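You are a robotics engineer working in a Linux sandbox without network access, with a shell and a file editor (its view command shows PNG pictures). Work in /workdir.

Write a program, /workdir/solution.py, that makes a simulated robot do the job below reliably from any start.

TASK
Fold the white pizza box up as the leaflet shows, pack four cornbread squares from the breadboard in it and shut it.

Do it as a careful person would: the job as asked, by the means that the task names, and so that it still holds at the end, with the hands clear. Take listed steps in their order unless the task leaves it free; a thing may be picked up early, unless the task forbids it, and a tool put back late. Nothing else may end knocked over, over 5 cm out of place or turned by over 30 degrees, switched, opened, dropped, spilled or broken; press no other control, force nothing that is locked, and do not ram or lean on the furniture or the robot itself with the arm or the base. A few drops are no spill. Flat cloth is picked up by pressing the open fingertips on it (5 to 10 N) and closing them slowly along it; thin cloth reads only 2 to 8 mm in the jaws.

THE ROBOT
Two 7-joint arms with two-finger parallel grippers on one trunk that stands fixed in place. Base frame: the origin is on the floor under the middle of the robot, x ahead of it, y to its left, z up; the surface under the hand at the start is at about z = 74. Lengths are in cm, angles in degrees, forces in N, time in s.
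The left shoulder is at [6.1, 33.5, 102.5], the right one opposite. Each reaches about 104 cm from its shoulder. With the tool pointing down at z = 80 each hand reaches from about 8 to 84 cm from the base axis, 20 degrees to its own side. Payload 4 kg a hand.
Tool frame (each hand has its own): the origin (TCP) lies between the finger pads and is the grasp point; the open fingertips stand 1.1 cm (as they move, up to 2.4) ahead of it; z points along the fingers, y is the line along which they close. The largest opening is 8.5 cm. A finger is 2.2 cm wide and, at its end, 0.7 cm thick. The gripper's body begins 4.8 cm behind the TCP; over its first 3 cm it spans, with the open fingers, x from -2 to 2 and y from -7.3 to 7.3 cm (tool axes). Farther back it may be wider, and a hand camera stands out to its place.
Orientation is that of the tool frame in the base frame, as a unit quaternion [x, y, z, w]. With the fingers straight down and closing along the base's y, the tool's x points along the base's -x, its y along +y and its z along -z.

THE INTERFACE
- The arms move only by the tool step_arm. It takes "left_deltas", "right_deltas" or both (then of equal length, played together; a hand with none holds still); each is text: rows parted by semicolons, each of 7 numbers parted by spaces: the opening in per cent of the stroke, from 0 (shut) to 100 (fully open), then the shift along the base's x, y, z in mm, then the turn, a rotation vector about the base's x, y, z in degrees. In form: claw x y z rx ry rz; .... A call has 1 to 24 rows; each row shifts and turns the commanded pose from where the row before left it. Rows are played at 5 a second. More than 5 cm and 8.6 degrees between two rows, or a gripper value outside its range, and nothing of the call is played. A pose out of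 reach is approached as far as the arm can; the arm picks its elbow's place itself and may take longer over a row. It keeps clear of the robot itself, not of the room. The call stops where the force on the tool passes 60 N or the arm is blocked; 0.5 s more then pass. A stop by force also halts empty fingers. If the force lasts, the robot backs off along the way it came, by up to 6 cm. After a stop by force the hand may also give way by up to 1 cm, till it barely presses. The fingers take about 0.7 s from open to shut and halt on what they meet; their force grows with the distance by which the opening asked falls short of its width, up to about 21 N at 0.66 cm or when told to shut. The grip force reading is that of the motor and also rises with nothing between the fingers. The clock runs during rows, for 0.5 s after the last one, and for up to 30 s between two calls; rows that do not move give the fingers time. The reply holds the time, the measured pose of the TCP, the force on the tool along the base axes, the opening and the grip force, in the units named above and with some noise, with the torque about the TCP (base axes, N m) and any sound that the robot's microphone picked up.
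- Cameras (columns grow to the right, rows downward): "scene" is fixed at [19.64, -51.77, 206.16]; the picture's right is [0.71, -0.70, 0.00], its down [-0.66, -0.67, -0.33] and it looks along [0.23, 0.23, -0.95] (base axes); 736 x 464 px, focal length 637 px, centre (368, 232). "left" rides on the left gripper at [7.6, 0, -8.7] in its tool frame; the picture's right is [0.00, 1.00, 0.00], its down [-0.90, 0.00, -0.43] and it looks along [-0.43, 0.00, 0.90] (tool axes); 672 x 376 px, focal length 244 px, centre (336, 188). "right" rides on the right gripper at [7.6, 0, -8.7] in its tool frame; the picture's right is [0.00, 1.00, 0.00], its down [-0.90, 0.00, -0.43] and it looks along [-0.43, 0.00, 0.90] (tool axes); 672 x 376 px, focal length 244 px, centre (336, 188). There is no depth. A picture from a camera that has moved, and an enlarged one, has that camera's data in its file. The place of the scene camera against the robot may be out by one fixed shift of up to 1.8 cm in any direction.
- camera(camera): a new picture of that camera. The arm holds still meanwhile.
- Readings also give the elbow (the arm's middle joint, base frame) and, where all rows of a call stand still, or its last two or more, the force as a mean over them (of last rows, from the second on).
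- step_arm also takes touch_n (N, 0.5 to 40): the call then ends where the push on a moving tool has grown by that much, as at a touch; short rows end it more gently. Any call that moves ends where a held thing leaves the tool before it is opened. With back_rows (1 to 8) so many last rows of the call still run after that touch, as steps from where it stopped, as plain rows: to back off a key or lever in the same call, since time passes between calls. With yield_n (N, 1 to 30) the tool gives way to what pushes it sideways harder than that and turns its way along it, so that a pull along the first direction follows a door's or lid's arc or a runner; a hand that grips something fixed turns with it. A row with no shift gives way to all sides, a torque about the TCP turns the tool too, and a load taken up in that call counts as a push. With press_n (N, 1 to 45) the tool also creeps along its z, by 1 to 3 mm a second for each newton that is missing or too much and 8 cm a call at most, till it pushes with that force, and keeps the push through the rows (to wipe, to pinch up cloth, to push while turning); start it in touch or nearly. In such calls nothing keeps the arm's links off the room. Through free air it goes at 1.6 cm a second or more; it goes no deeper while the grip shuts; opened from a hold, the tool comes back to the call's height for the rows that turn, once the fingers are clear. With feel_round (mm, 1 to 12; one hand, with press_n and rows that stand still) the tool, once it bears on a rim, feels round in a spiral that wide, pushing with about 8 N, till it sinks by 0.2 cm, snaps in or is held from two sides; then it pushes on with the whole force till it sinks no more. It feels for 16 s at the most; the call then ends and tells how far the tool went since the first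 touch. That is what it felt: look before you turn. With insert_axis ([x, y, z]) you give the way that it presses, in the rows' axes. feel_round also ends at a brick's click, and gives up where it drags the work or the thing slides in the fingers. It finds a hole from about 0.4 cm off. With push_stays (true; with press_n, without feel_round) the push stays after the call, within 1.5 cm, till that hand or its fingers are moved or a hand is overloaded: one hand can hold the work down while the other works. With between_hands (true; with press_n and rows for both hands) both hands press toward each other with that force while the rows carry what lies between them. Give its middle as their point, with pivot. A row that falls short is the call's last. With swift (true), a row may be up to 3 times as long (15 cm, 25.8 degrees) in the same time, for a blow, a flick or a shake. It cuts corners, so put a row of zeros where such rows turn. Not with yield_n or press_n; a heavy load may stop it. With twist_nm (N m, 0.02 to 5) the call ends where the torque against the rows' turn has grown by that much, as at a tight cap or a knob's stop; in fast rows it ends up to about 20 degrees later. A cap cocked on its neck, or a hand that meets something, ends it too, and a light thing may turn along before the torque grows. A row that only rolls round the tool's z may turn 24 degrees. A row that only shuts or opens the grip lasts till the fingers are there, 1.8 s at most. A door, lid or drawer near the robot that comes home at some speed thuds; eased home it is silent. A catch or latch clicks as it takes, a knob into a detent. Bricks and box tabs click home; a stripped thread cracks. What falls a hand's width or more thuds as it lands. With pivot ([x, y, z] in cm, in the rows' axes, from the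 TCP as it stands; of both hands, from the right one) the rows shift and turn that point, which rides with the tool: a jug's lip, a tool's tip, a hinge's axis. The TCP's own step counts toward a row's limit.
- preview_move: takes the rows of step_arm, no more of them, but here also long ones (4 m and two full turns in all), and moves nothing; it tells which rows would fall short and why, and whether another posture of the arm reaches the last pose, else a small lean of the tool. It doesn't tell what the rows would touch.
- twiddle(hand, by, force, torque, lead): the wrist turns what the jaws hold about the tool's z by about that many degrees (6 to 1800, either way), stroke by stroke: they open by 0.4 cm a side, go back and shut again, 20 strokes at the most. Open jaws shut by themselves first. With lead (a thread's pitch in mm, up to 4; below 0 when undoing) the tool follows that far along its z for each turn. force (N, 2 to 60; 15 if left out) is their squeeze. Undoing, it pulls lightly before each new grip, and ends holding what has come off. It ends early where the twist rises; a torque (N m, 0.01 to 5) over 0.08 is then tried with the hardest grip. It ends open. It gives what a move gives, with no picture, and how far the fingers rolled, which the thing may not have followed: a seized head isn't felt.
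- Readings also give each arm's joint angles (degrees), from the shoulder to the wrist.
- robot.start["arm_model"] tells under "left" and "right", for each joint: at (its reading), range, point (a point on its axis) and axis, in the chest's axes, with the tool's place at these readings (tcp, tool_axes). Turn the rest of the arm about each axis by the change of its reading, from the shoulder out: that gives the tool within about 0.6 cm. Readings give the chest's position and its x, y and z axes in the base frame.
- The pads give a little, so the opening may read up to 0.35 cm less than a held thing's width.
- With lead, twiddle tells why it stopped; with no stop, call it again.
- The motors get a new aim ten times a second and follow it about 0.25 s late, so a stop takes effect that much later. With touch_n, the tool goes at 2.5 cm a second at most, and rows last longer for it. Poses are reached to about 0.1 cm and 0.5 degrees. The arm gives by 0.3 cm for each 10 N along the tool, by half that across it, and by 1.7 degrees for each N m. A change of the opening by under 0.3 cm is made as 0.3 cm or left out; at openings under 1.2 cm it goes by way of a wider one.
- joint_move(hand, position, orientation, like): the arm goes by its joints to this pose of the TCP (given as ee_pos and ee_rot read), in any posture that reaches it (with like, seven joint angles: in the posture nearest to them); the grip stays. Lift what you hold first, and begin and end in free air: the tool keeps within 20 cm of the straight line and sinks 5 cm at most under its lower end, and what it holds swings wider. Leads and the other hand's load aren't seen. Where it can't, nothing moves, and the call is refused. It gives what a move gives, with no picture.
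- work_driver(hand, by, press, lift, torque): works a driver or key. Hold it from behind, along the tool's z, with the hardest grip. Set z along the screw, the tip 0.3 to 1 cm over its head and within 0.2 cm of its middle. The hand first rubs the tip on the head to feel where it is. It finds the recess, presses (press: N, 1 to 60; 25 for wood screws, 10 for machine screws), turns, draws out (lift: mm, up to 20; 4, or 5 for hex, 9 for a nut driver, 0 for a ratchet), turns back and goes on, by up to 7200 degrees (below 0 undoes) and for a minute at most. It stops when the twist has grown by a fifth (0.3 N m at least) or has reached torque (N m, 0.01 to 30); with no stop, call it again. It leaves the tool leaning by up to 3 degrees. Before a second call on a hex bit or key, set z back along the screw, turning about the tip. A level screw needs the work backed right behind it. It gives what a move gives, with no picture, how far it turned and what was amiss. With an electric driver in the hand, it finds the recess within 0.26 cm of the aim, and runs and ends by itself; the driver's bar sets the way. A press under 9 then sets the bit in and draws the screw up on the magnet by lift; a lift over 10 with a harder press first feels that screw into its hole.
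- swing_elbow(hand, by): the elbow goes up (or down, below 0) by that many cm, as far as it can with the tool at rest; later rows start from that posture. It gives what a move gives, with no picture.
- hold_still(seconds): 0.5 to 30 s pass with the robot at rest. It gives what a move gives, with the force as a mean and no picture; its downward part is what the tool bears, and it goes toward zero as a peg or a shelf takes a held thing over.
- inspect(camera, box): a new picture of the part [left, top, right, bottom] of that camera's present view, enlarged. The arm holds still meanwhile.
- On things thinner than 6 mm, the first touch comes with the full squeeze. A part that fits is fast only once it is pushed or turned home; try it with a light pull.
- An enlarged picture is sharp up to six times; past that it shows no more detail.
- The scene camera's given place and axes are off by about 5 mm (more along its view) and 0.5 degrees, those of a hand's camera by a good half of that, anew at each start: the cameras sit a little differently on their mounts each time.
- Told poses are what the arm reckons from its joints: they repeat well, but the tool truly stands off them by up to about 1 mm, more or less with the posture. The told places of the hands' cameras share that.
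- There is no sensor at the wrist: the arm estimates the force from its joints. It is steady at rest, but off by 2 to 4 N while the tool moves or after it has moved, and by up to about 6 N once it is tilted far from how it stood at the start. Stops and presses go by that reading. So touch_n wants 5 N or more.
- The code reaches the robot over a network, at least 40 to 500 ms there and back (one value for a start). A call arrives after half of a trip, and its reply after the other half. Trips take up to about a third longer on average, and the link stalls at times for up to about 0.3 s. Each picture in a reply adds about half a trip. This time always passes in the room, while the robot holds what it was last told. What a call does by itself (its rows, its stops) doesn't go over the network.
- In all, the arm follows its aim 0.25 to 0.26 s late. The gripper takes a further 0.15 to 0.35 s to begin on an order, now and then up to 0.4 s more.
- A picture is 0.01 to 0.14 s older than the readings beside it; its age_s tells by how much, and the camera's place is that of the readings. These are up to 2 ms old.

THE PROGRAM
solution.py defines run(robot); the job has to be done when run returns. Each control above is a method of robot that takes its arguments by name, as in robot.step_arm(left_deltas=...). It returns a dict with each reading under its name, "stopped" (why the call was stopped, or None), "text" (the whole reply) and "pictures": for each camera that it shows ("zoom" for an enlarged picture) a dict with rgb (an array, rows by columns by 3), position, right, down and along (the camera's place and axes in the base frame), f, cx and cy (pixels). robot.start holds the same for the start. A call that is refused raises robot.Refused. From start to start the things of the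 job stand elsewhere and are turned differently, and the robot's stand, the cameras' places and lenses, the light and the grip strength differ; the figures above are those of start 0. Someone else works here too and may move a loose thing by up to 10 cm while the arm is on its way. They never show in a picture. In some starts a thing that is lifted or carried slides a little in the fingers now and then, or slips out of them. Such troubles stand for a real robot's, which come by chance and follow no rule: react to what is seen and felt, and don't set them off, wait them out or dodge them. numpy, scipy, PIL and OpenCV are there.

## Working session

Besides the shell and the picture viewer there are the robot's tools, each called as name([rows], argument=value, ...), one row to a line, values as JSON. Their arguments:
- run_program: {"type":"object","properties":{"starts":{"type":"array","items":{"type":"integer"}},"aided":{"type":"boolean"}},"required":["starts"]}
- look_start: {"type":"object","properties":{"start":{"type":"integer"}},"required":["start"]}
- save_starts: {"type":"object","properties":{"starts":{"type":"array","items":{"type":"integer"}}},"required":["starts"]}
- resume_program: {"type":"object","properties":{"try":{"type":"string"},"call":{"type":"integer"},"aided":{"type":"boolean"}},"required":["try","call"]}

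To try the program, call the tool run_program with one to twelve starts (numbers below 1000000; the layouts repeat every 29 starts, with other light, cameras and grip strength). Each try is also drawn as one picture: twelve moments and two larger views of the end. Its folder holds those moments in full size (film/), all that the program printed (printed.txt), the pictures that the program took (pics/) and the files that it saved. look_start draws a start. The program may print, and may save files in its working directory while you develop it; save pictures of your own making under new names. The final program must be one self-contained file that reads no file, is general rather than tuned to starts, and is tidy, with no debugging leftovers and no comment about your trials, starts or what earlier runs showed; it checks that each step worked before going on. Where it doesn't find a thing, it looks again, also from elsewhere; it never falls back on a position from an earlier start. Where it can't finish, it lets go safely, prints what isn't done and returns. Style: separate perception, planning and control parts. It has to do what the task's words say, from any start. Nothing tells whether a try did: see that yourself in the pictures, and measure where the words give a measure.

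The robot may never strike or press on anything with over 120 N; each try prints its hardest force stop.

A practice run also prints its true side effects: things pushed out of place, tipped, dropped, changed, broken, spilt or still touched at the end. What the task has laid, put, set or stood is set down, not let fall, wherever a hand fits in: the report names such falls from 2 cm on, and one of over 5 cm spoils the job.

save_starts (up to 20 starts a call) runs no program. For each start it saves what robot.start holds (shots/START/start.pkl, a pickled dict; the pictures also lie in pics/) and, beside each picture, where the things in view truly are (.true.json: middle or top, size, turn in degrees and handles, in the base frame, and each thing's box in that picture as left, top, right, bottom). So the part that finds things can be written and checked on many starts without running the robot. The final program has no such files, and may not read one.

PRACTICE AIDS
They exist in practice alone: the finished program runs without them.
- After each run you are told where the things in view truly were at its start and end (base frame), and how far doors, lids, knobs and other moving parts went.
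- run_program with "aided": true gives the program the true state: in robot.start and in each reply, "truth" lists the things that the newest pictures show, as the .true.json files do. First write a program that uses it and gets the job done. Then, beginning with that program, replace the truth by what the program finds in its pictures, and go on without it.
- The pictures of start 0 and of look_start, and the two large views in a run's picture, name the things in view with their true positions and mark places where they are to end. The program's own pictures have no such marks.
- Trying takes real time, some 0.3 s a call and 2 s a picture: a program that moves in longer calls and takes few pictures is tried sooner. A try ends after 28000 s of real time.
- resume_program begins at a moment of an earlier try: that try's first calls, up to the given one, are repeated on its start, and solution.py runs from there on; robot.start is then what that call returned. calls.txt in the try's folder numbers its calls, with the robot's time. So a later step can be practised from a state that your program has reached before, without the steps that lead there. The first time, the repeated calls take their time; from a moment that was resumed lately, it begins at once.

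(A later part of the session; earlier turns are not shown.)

```bash
cd /workdir && ls && wc -l src/*.py
```

```text
__pycache__
dev
log.txt
mk
mkdev
mkfinal
pics
runs
shots
solution.py
src
start0
tools
work
  172 src/a_geom.py
  339 src/b_see.py
  561 src/c_plan.py
  251 src/d_ctrl.py
  399 src/e_job.py
 1722 total
# notes
Leaflet: 2 sides up, 3 four ears in, 4 front wall up, 5 wall top over, 6 inner wall down (tabs in slots), 7 back wall+lid up, 8 wings+flap in, 9 shut (wings+flap inside).
Box frame: front=-y, right=+x, truth yaw = x axis. base +-8.65 x +-9.16, t=0.3; side to 13.6; ear hinge y=+-8.82; front wall to -14.08, top to -14.72, inner to -19.3 (tabs -19.6); back wall to 14.05; lid to 31.38; flap to 35.6; wing hinge 8.17 to 12.4
Gripper (Robotiq 2F85, tool frame, shut): pads z -1.5..2.3(2.4), x+-1.1, y+-0.7; finger backs to z=1.7,y+-1.25,x+-0.75; linkage (y+-2.9,z-2.2)->(y+-6.2,z-6.5), x+-1.7; body r 3.7 from z=-10; camera cube x 6.5..9.8,z -11.6..-8.4; block x -5.3..-3,z -12.2..-8.4; vision module x 4..9,y+-5,z-16..-13
step_arm gives no pictures. truth limited to ~16 things. dev: ./mk dev/lib0.py dev/eN.py -> solution.py ; tools/mont.py out cols scale files
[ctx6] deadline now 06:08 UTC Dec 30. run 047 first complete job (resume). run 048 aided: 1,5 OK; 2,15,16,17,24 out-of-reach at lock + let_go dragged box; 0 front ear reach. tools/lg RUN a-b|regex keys
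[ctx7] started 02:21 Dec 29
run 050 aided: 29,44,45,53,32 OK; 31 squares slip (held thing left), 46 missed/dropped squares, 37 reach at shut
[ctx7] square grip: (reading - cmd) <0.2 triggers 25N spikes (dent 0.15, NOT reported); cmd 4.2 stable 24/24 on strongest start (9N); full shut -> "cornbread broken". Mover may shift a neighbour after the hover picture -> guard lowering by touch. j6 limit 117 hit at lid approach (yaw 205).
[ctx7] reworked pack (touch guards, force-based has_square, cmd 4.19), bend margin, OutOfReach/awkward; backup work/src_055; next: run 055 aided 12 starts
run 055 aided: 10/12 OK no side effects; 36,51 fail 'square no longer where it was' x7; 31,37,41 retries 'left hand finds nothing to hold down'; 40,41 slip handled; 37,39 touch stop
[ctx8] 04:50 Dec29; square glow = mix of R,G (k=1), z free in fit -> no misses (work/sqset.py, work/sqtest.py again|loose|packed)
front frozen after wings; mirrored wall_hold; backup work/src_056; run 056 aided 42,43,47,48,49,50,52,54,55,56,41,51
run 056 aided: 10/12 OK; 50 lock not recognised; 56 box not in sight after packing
```

```bash
cd /workdir && cat src/a_geom.py && cat src/b_see.py | head -420
```

```text
import itertools
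import re

import cv2
import numpy as np
from scipy.optimize import least_squares
from scipy.spatial.transform import Rotation


class Trouble(Exception):
    """A step did not go as it should."""


class OutOfReach(Trouble):
    """An arm could not go where it was sent."""


# ======================================================================================
# Geometry: lengths in cm, angles in degrees
# ======================================================================================
EX, EY, UP = np.eye(3)
TABLE_Z = 74.0


def vec(*values):
    return np.array(values, float)


def unit(v):
    return np.asarray(v, float) / np.linalg.norm(v)


def wrap(angle):
    return (angle + 180) % 360 - 180


def azimuth(v):
    return np.degrees(np.arctan2(v[1], v[0]))


def cos_sin(angle):
    return np.cos(np.radians(angle)), np.sin(np.radians(angle))


def heading(angle):
    return vec(*cos_sin(angle), 0)


def rotation(vector):
    return cv2.Rodrigues(np.radians(np.asarray(vector, float)))[0]


def turn(axis, angle):
    return rotation(unit(axis) * angle)


def rotation_vector(R):
    return np.degrees(Rotation.from_matrix(R).as_rotvec())


def axes(z, x):
    """The orientation whose z is the given one and whose x is as near as can be to x."""
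    z = unit(z)
    x = unit(x - z * (x @ z))
    return np.column_stack([x, np.cross(z, x), z])


# ======================================================================================
# The box: rigid panels on creases, described as the flat blank lies
# (origin under the middle of the base, x along the front wall, y toward the lid)
# ======================================================================================
CARD = 0.3
SIDE_X, BASE_Y, EAR_Y, WALL = 8.65, 9.16, 8.82, 4.95
LID_Y, WING_X, FLAP_Y, TUCK = 14.05, 8.2, 31.38, 4.17


def both_sides(half):
    return half + [(-x, y) for x, y in reversed(half)]


def make_panels():
    """name: (parent, middle of its crease, direction away from the crease, outline)"""
    panels = {
        "base": (None, None, None, both_sides([(SIDE_X, -BASE_Y), (SIDE_X, BASE_Y)])),
        "front": ("base", (0, -BASE_Y), -EY, both_sides([(8.8, -14.08), (8.8, -BASE_Y)])),
        "top": ("front", (0, -14.08), -EY, both_sides([(8.4, -14.72), (8.4, -14.08)])),
        "inner": ("top", (0, -14.72), -EY, both_sides([(8.1, -19.45), (8.4, -14.72)])),
        "back": ("base", (0, BASE_Y), EY, both_sides([(8.7, BASE_Y), (8.7, LID_Y)])),
        "lid": ("back", (0, LID_Y), EY, both_sides([(8.3, LID_Y), (8.3, FLAP_Y)])),
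        "flap": ("lid", (0, FLAP_Y), EY, both_sides([(7.8, FLAP_Y), (6.6, 35.57)])),
    }
    side = [(SIDE_X, -8.85), (13.6, -8.85), (13.6, 8.85), (SIDE_X, 8.85)]
    ear = [(9.0, EAR_Y), (13.4, EAR_Y), (13.4, 12.63), (12.4, 14.6), (9.0, 14.6)]
    wing = [(WING_X, 14.77), (9.28, 15.03), (10.33, 15.92), (11.29, 17.24), (12.35, 19.33),
            (12.35, 29.24), (WING_X, 30.87)]
    for sx in (1, -1):
        panels["side", sx] = ("base", (sx * SIDE_X, 0), sx * EX, [(sx * x, y) for x, y in side])
        panels["wing", sx] = ("lid", (sx * WING_X, 24), sx * EX, [(sx * x, y) for x, y in wing])
        for sy in (1, -1):
            panels["ear", sx, sy] = (("side", sx), (sx * 11.2, sy * EAR_Y), sy * EY,
                                     [(sx * x, sy * y) for x, y in ear])
    return panels


PANELS = make_panels()
SIDES, WINGS = ([(name, 1), (name, -1)] for name in ("side", "wing"))
CORNERS = [vec(*[(x, y, z) for x, y in panel[3] for z in (0, CARD)]) for panel in PANELS.values()]
CAKE, BEVEL, BOARD = (4.6, 5.2, 3.0), 0.33, 1.0


class Box:
    """Where the box lies on the table and how far each crease is folded."""

    def __init__(self, x, y, yaw, folds=None):
        self.centre, self.yaw, self.folds = vec(x, y, TABLE_Z), yaw, dict(folds or {})
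        self.R = turn(UP, yaw)

    def folded(self, folds):
        return Box(*self.centre[:2], self.yaw, {**self.folds, **folds})

    def angle(self, panel):
        return self.folds.get(panel, 0.0)

    def moved(self, x, y, yaw):
        return Box(x, y, yaw, self.folds)

    def point(self, x, y, z=0.0):
        return self.centre + self.R @ vec(x, y, z)

    def local(self, points):
        return (points - self.centre) @ self.R

    def holds(self, point):
        return max(abs(self.local(point)[:2])) < SIDE_X

    def frame(self, panel):
        """(R, t) that takes the flat blank's coordinates on this panel into the room."""
        parent, crease, out, _ = PANELS[panel]
        if parent is None:
            return self.R, self.centre
        R, t = self.frame(parent)
        fold, pivot = rotation(vec(out[1], -out[0], 0) * self.angle(panel)), vec(*crease, CARD / 2)
        return R @ fold, t + R @ (pivot - fold @ pivot)

    def solids(self):
        """The corners of each panel, in the room."""
        frames = [self.frame(panel) for panel in PANELS]
        return [corners @ R.T + t for corners, (R, t) in zip(CORNERS, frames)]

    def rims(self):
        """Points along the edges of all panels."""
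        return np.vstack([np.linspace(a, b, int(np.linalg.norm(b - a) / 1.5) + 2)
                          for corners in self.solids() for a, b in zip(corners[::2], np.roll(corners[::2], 1, axis=0))])


class Square:
    """A cornbread square: the middle of its underside, its heading and its size."""

    def __init__(self, x, y, z, yaw, size=CAKE):
        self.foot, self.yaw, self.size = vec(x, y, z), yaw, vec(*size)

    def solids(self):
        signs = vec(*itertools.product((-1, 1), repeat=3))
        corners = np.vstack([signs * (self.size / 2 - BEVEL * (1 - face)) for face in np.eye(3)])
        return [corners @ turn(UP, self.yaw).T + self.foot + self.size[2] / 2 * UP]

    def distance(self, points):
        """How far the nearest of the points is from the square; below zero inside it."""
        beyond = abs((points - self.foot - self.size[2] / 2 * UP) @ turn(UP, self.yaw)) - self.size / 2
        return (np.linalg.norm(beyond.clip(min=0), axis=1) + beyond.max(axis=1).clip(max=0)).min()


# ======================================================================================
# Perception
# ======================================================================================
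MOUNT_ERROR = vec(0.3, 0.3, 0.3, 0.3, 0.3, 0.3)      # of a hand's camera: shift and turn
MAP_ORIGIN, MAP_CELL, MAP_SHAPE = vec(0, -100), 0.5, (230, 320)
WOOD = vec(0.78, 0.47)                               # the table's green and blue over its red, once colours are balanced
NEAREST_X = 31.0                                     # nearer to the robot, the table may have ended
MAP_XY = MAP_ORIGIN + MAP_CELL * np.moveaxis(np.indices(MAP_SHAPE), 0, -1)


def sample(image, pixels, nearest=False):
    pixels = np.asarray(pixels, np.float32)
    return cv2.remap(image.astype(np.float32), pixels[..., 0], pixels[..., 1],
                     cv2.INTER_NEAREST if nearest else cv2.INTER_LINEAR)


class View:
    """One picture, with the colour ratios that tell card, wood and cake apart."""

    def __init__(self, picture, error=np.zeros(6), opening=None, cast=None):
        self.place = vec(*picture["position"])
        self.axes = vec(picture["right"], picture["down"], picture["along"])
        self.focus, self.middle, self.error = picture["f"], vec(picture["cx"], picture["cy"]) - 0.5, error
        colours = cv2.GaussianBlur(picture["rgb"].astype(np.float32), (0, 0), 0.7) + 1
        self.red, ratios = colours[..., 0], colours[..., 1:] / colours[..., :1]
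        self.clear = self.clear_of_fingers(opening)
        self.cast = self.colour_cast(ratios) if cast is None else cast
        green, self.blue = np.moveaxis(ratios / self.cast, 2, 0)
        glaring = self.red > 245
        pale = np.where(glaring, np.maximum(self.blue, ratios[..., 1]) > 0.85, self.blue > 0.69)
        self.card = self.clear & pale & (green > 0.84) & (green < 1.15) & (self.red > 35)
        self.wood = self.clear & ~pale & (self.blue > 0.28) & (green > 0.66) & (green < 1.08)
        self.bare = self.wood & (self.blue < np.where(glaring, 0.75, 0.59))
        self.warm = self.clear & (self.blue < 0.5) & (green > 0.48) & (green < 0.98)
        self.cake = self.warm & (self.blue < 0.39)
        self.reddish = green - self.blue / 2 < 0.512
        yellow = 0.5 + 0.77 * green
        self.glow = np.log(self.red * yellow / np.where(green > 0.45, self.blue / yellow, 1).clip(0.24, 1))

    def clear_of_fingers(self, opening):
        row, column = np.indices(self.red.shape)
        if opening is None:
            return row >= 0
        aside = abs(column - self.middle[0])
        return (row < 203 + 0.45 * np.maximum(0, aside - 30 - 11 * opening)) | (aside < 9 * opening) & (row < 325)

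    def colour_cast(self, ratios):
        """How the camera tints the table."""
        seen = self.on_map(ratios * self.clear[..., None])[(abs(MAP_XY - (57, -10)) < (24, 50)).all(axis=2)]
        wooden = seen[(abs(seen - WOOD) < (0.14, 0.2)).all(axis=1)]
        return np.median(wooden, axis=0) / WOOD if len(wooden) else np.ones(2)

    def camera(self, error=None):
        error = self.error if error is None else error
        return self.place + error[:3] @ self.axes, rotation(error[3:]) @ self.axes

    def project(self, points, error=None):
        place, camera_axes = self.camera(error)
        seen = (points - place) @ camera_axes.T
        return self.middle + self.focus * seen[..., :2] / np.maximum(seen[..., 2:], 1.0)

    def on_level(self, pixel, z):
        place, camera_axes = self.camera()
        ray = np.append((pixel - self.middle) / self.focus, 1) @ camera_axes
        return place + ray * (z - place[2]) / ray[2]

    def on_map(self, image, z=TABLE_Z):
        """The image as it lies on the table top, or on another level."""
        return sample(image, self.project(np.dstack([MAP_XY, np.full(MAP_SHAPE, z)])))

    def hull(self, corners):
        pixels = self.project(corners)
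        return pixels, cv2.convexHull(pixels.astype(np.float32), clockwise=False, returnPoints=False)[:, 0]

    def cover(self, solids):
        """Which pixels the solids cover."""
        mask = np.zeros(self.red.shape, np.uint8)
        for pixels, hull in map(self.hull, solids):
            cv2.fillConvexPoly(mask, np.round(16 * pixels[hull]).astype(np.int32), 1, shift=4)
        return mask

    def outline(self, solids):
        """Points on the outline of the solids, as blends of their corners, and its normals."""
        blends, normals, first = [], [], 0
        for corners in solids:
            pixels, hull = self.hull(corners)
            for a, b in zip(hull, np.roll(hull, -1)):
                side = pixels[b] - pixels[a]
                length = np.linalg.norm(side)
                for along in np.arange(3.0, min(length, 600) - 2.5, 3.0):
                    blends.append((first + a, first + b, along / length))
                    normals.append(vec(side[1], -side[0]) / length)
            first += len(corners)
        blends, normals = np.reshape(blends, (-1, 3)), np.reshape(normals, (-1, 2))
        beyond = self.project(blend(solids, blends)) + 2.5 * normals
        keep = sample(self.clear & ~self.cover(solids).astype(bool), beyond[None], nearest=True)[0] > 0
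        return blends[keep], normals[keep]

    def edges(self, image, pixels, normals, reach, least):
        """Along each normal, where the image falls most steeply, and whether it does so clearly."""
        steps = np.arange(-reach - 2, reach + 2.1, 0.5)
        profile = sample(image, pixels[:, None] + steps[:, None] * normals[:, None])
        fall = profile[:, :-6] - profile[:, 6:]
        steps = steps[3:-3]
        peak = np.argmax(fall * (1 - 0.3 * (steps / (reach + 1)) ** 2), axis=1)
        height = fall[np.arange(len(peak)), peak]
        weight = np.maximum(fall - 0.6 * height[:, None], 0) * (abs(steps - steps[peak, None]) < 2.6) + 1e-9
        offset = weight @ steps / weight.sum(axis=1)
        return pixels + offset[:, None] * normals, height > least

    def card_edges(self, pixels, normals, reach):
        found, clear = self.edges(np.clip(self.blue, 0.3, 1.05), pixels, normals, reach, 0.10)
        inside, outside = (sample(mask, (found + by * normals)[None])[0] > 0.4
                           for mask, by in ((self.card, -2.5), (self.wood, 3.5)))
        return found, clear & inside & outside

    def cake_edges(self, pixels, normals, reach):
        found, clear = self.edges(self.glow, pixels, normals, reach, 0.2)
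        return found, clear & (sample(self.warm, (found - 3 * normals)[None])[0] > 0.4)


def blend(solids, blends):
    corners = np.vstack(solids)
    a, b = corners[blends[:, 0].astype(int)], corners[blends[:, 1].astype(int)]
    return a + blends[:, 2:] * (b - a)


def fit_outline(views, build, start, spread, find_edges, reaches):
    """Moves a model till its outline lies on the edges in the pictures.

    build(values) gives the solids and the camera's error (None: as known). The result is the
    values and the number of outline points that lie on an edge, and of those in view.
    """
    values = start = vec(*start)
    for reach in reaches:
        solids, error = build(values)
        matches = []
        for view in views:
            view.error = view.error if error is None else error
            blends, normals = view.outline(solids)
            if len(blends):
                found, good = find_edges(view, view.project(blend(solids, blends)), normals, reach)
                matches.append((view, blends[good], normals[good], found[good], len(good)))

        def misses(values):
            solids, error = build(values)
            return np.concatenate([[]] + [((view.project(blend(solids, blends), error) - found) * normals).sum(axis=1)
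                                          for view, blends, normals, found, _ in matches])

        def residuals(values):
            miss = misses(values)
            return np.r_[miss / np.sqrt(1 + (4 * miss / reach) ** 2) / 1.5, (values - start) / spread]

        values = least_squares(residuals, values, x_scale=np.minimum(spread, 2), max_nfev=8).x
    return values, int((abs(misses(values)) < 1.3).sum()), sum(match[4] for match in matches)


def likeness(view):
    return view.card.astype(np.float32) - view.wood


def search_box(views, box, turns, reach):
    """The place near the given one where the box's shape best fits what is white on the table."""
    white = sum(view.on_map(likeness(view)) for view in views).clip(-1, 1)
    shape = np.zeros(MAP_SHAPE, np.uint8)
    eye = views[0].place
    middle = vec(*MAP_SHAPE) / 2
    for corners in box.solids():
        cast = eye[:2] + (corners[:, :2] - eye[:2]) * (eye[2] - TABLE_Z) / np.maximum(eye[2] - corners[:, 2:], 5)
        cells = (cast - box.centre[:2]) / MAP_CELL + middle
        cv2.fillConvexPoly(shape, cv2.convexHull(np.round(cells[:, ::-1]).astype(np.int32)), 1)
    ring = cv2.dilate(shape, np.ones((11, 11))) - shape
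    pattern = (shape / shape.sum() - ring / ring.sum()).astype(np.float32)
    near = np.linalg.norm(MAP_XY - box.centre[:2], axis=2) < reach
    best = (-np.inf, box)
    for angle in turns:
        turned = cv2.warpAffine(pattern, cv2.getRotationMatrix2D(tuple(middle[::-1]), angle, 1), MAP_SHAPE[::-1])
        score = np.where(near, cv2.filter2D(white, -1, turned, borderType=cv2.BORDER_CONSTANT), -np.inf)
        cell = np.unravel_index(score.argmax(), MAP_SHAPE)
        if score[cell] > best[0]:
            best = (score[cell], box.moved(*MAP_XY[cell], wrap(box.yaw + angle)))
    return best[1]


def search_fold(views, box, panel):
    """The box with this crease at the angle that best fits what is white in the pictures."""
    whites = [likeness(view) for view in views]

    def fit(angle):
        solids = box.folded({panel: angle}).solids()
        return sum((view.cover(solids) * white).sum() for view, white in zip(views, whites)) - abs(angle - box.angle(panel))

    return box.folded({panel: max([box.angle(panel), *range(0, 100, 5)], key=fit)})


def fit_box(views, box, panels=(), with_camera=False):
    """The box with its place and these creases fitted, and how much of its outline was found."""
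    def make(values):
        return Box(*values[:3], {**box.folds, **dict(zip(panels, values[3:]))})

    start = [*box.centre[:2], box.yaw] + [box.angle(panel) for panel in panels] + [0.0] * 6 * with_camera
    spread = np.r_[3, 3, 10, [8] * len(panels), MOUNT_ERROR[:6 * with_camera]]
    values, found, count = fit_outline(
        views, lambda values: (make(values).solids(), values[-6:] if with_camera else None),
        start, spread, View.card_edges, (9, 5, 3, 2.5))
    if with_camera:
        for view in views:
            view.error = values[-6:]
    return make(values), found / max(count, 60)


def refit_box(views, box, changed):
    """Finds the box again after work on it: the best of several ways in which it may have changed."""
    guesses = [box, search_box(views, box, range(-40, 41, 4), 14)]
    for panel in changed:
        guesses += [search_fold(views, guess, panel) for guess in guesses]
    distinct = {(*np.round(guess.centre), round(guess.yaw / 4), *map(guess.angle, changed)): guess for guess in guesses[::-1]}
    return max((fit_box(views, guess, creases_in_sight(guess)) for guess in distinct.values()), key=lambda fit: fit[1])


def creases_in_sight(box):
    """The creases that have been worked on and that shape the outline of the box.

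    Once work on the lid has begun, the front wall is locked and serves as a fixed mark.
    """
    panels = [panel for panel in (*WINGS, "flap", "back", "lid") if panel in box.folds]
    panels = panels or [panel for panel in ("front", "inner") if panel in box.folds][:1]
    panels += [panel for panel in SIDES if panel in box.folds]
    return panels + [("ear", sx, sy) for sx in (1, -1) for sy in (1, -1)
                     if box.angle(("side", sx)) > 50 and box.angle(("ear", sx, sy)) < 60]


def calibrate(views, box, doubt):
    """The error in a camera's stated place and axes, from its pictures of the box."""
    error = fit_outline(views, lambda error: (box.solids(), error), np.zeros(6), doubt * MOUNT_ERROR,
                        View.card_edges, (14, 9, 5, 3))[0]
    for view in views:
        view.error = error
    return error


def on_board(view, square):
    """Whether the square stands on the board, whose wood is redder than the table's."""
    rim = vec(*[np.clip(1.5 * heading(angle), -1, 1) for angle in range(0, 360, 10)]) * (square.size / 2 + 0.7)
    pixels = view.project(rim @ turn(UP, square.yaw).T + square.foot)[None]
    ground = sample(view.reddish, pixels)[sample(view.clear & (view.cover(square.solids()) == 0), pixels) > 0.99]
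    return not len(ground) or ground.mean() > 0.4


def fit_square(view, x, y, packed):
    """The square near (x, y) that best fits the picture, and how much of its outline was found.

    Its height is left free in the fit, to take up the camera's error along its view.
    """
    def fit(start, spread, reaches):
        values, found, count = fit_outline([view], lambda values: (Square(*values).solids(), None),
                                           start, spread, View.cake_edges, reaches)
        return found / max(count, 12), tuple(values)

    size = view.focus / np.linalg.norm(vec(x, y, TABLE_Z + 3) - view.place)
    rough = max(fit((x, y, TABLE_Z + BOARD, yaw), vec(2, 2, 0.01, 30), (size, size / 2)) for yaw in (0, 45, 90, 135))[1]
    z = TABLE_Z + (CARD if packed else BOARD * on_board(view, Square(*rough)))
    share, (*foot, yaw) = max(fit((*rough[:2], z, rough[3] + yaw), vec(2, 2, 0.5, 30), (size, size / 2, 3, 2.5))
                              for yaw in (0, 90))
    return Square(*(foot + (z - foot[2]) / view.axes[2, 2] * view.axes[2]), yaw), share


def find_squares(view, box, packed=False):
    """The cornbread squares in the box, or those outside it: warm spots that are brighter than what lies around."""
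    level = TABLE_Z + 2.5
    seen, glow, cake = (view.on_map(image, level) for image in (view.clear, view.glow * view.clear, view.warm if packed else view.cake))
    radius = np.linalg.norm(np.indices((21, 21)) - 10, axis=0) * MAP_CELL

    def mean(image, where):
        kernel = where.astype(np.float32) / where.sum()
        return cv2.filter2D(image, -1, kernel) / np.maximum(cv2.filter2D(seen, -1, kernel), 1e-3)

    disc, ring = radius < 2.1, (radius > 3.4) & (radius < 4.6)
    whole = cv2.blur(seen, (11, 11)) > 0.8
    contrast = np.where(whole & (mean(cake, disc) > 0.7), mean(glow, disc) - mean(glow, ring), 0)
    peaks = (contrast > 0.3) & (contrast == cv2.dilate(contrast, np.ones((13, 13))))
    fits = [fit_square(view, x, y, packed) for x, y in MAP_XY[peaks] if box.holds(vec(x, y, level)) == packed]
    return merged(square for square, share in fits if share > (0.25 if packed else 0.6))


def merged(squares):
    """The squares without those that were seen twice."""
    kept = []
    for square in squares:
        kept += [square] * all(np.linalg.norm(square.foot - other.foot) > 3.5 for other in kept)
    return kept


def flat_cover(solids):
    mask = np.zeros(MAP_SHAPE, np.uint8)
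    for corners in solids:
        cells = np.round((corners[:, :2] - MAP_ORIGIN) / MAP_CELL).astype(np.int32)
        cv2.fillConvexPoly(mask, cv2.convexHull(cells[:, ::-1]), 1)
    return mask


def signed_distance(mask):
    outside, inside = (cv2.distanceTransform(part, cv2.DIST_L2, 5) for part in (1 - mask, mask))
    return MAP_CELL * (outside - inside)


class Room:
    """What stands on the table besides the box: the board, the squares, and all that is not seen to be bare."""

    def __init__(self, views, box, squares):
        board = flat_cover(Square(*square.foot, square.yaw, square.size + vec(3.6, 5.6, 0)).solids()[0] for square in squares)
        bare = cv2.dilate(board, np.ones((7, 7))) > 0
        for view in views:
            wood = view.bare | view.wood & (view.red > 245)
            bare |= view.on_map(wood | cv2.dilate(view.cover(box.solids()), np.ones((7, 7))) & view.clear) > 0.5
        tall = (~bare & (MAP_XY[..., 0] > NEAREST_X)).astype(np.uint8)
        tall = cv2.morphologyEx(cv2.morphologyEx(tall, cv2.MORPH_OPEN, np.ones((5, 5))), cv2.MORPH_CLOSE, np.ones((9, 9)))
        cakes = flat_cover(square.solids()[0] for square in squares)
        self.layers = [(signed_distance(mask), TABLE_Z + height)
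                       for mask, height in ((tall, 12), (cakes, BOARD + CAKE[2]), (board, BOARD))]

    def clearance(self, points):
        """How far each point is from the nearest of these things."""
        cells = np.round((points[..., :2] - MAP_ORIGIN) / MAP_CELL).astype(int).clip(0, vec(*MAP_SHAPE).astype(int) - 1)
        offsets = [(distance[cells[..., 0], cells[..., 1]], points[..., 2] - top) for distance, top in self.layers]
        return np.min([np.where(above > 0, np.hypot(np.maximum(beside, 0), above), beside) for beside, above in offsets], axis=0)


def wood_instead(view, box, hands):
    """The area in square cm of bare table that shows where the box should be and no ball of the hands is."""
    scale = view.focus / np.linalg.norm(box.point(0, 0) - view.place)
    inside = vec(*[box.point(x, y, z) for x in (-7, 7) for y in (-9.5, 8) for z in (0, 3.3)])
    rim, spot = (np.ones((int(size * scale) + 2,) * 2) for size in (1.4, 0.6))
    expected = cv2.erode(view.cover(box.solids()), rim) & ~view.cover([inside])
    for centre, radius in zip(hands[:, :3], hands[:, 3] + 1.5):
        depth = (centre - view.place) @ view.axes[2]
        if depth > radius:
            cv2.circle(expected, view.project(centre).astype(int).tolist(), int(view.focus * radius / depth), 0, -1)
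    return cv2.morphologyEx(expected & view.bare, cv2.MORPH_OPEN, spot).sum() / scale ** 2
```

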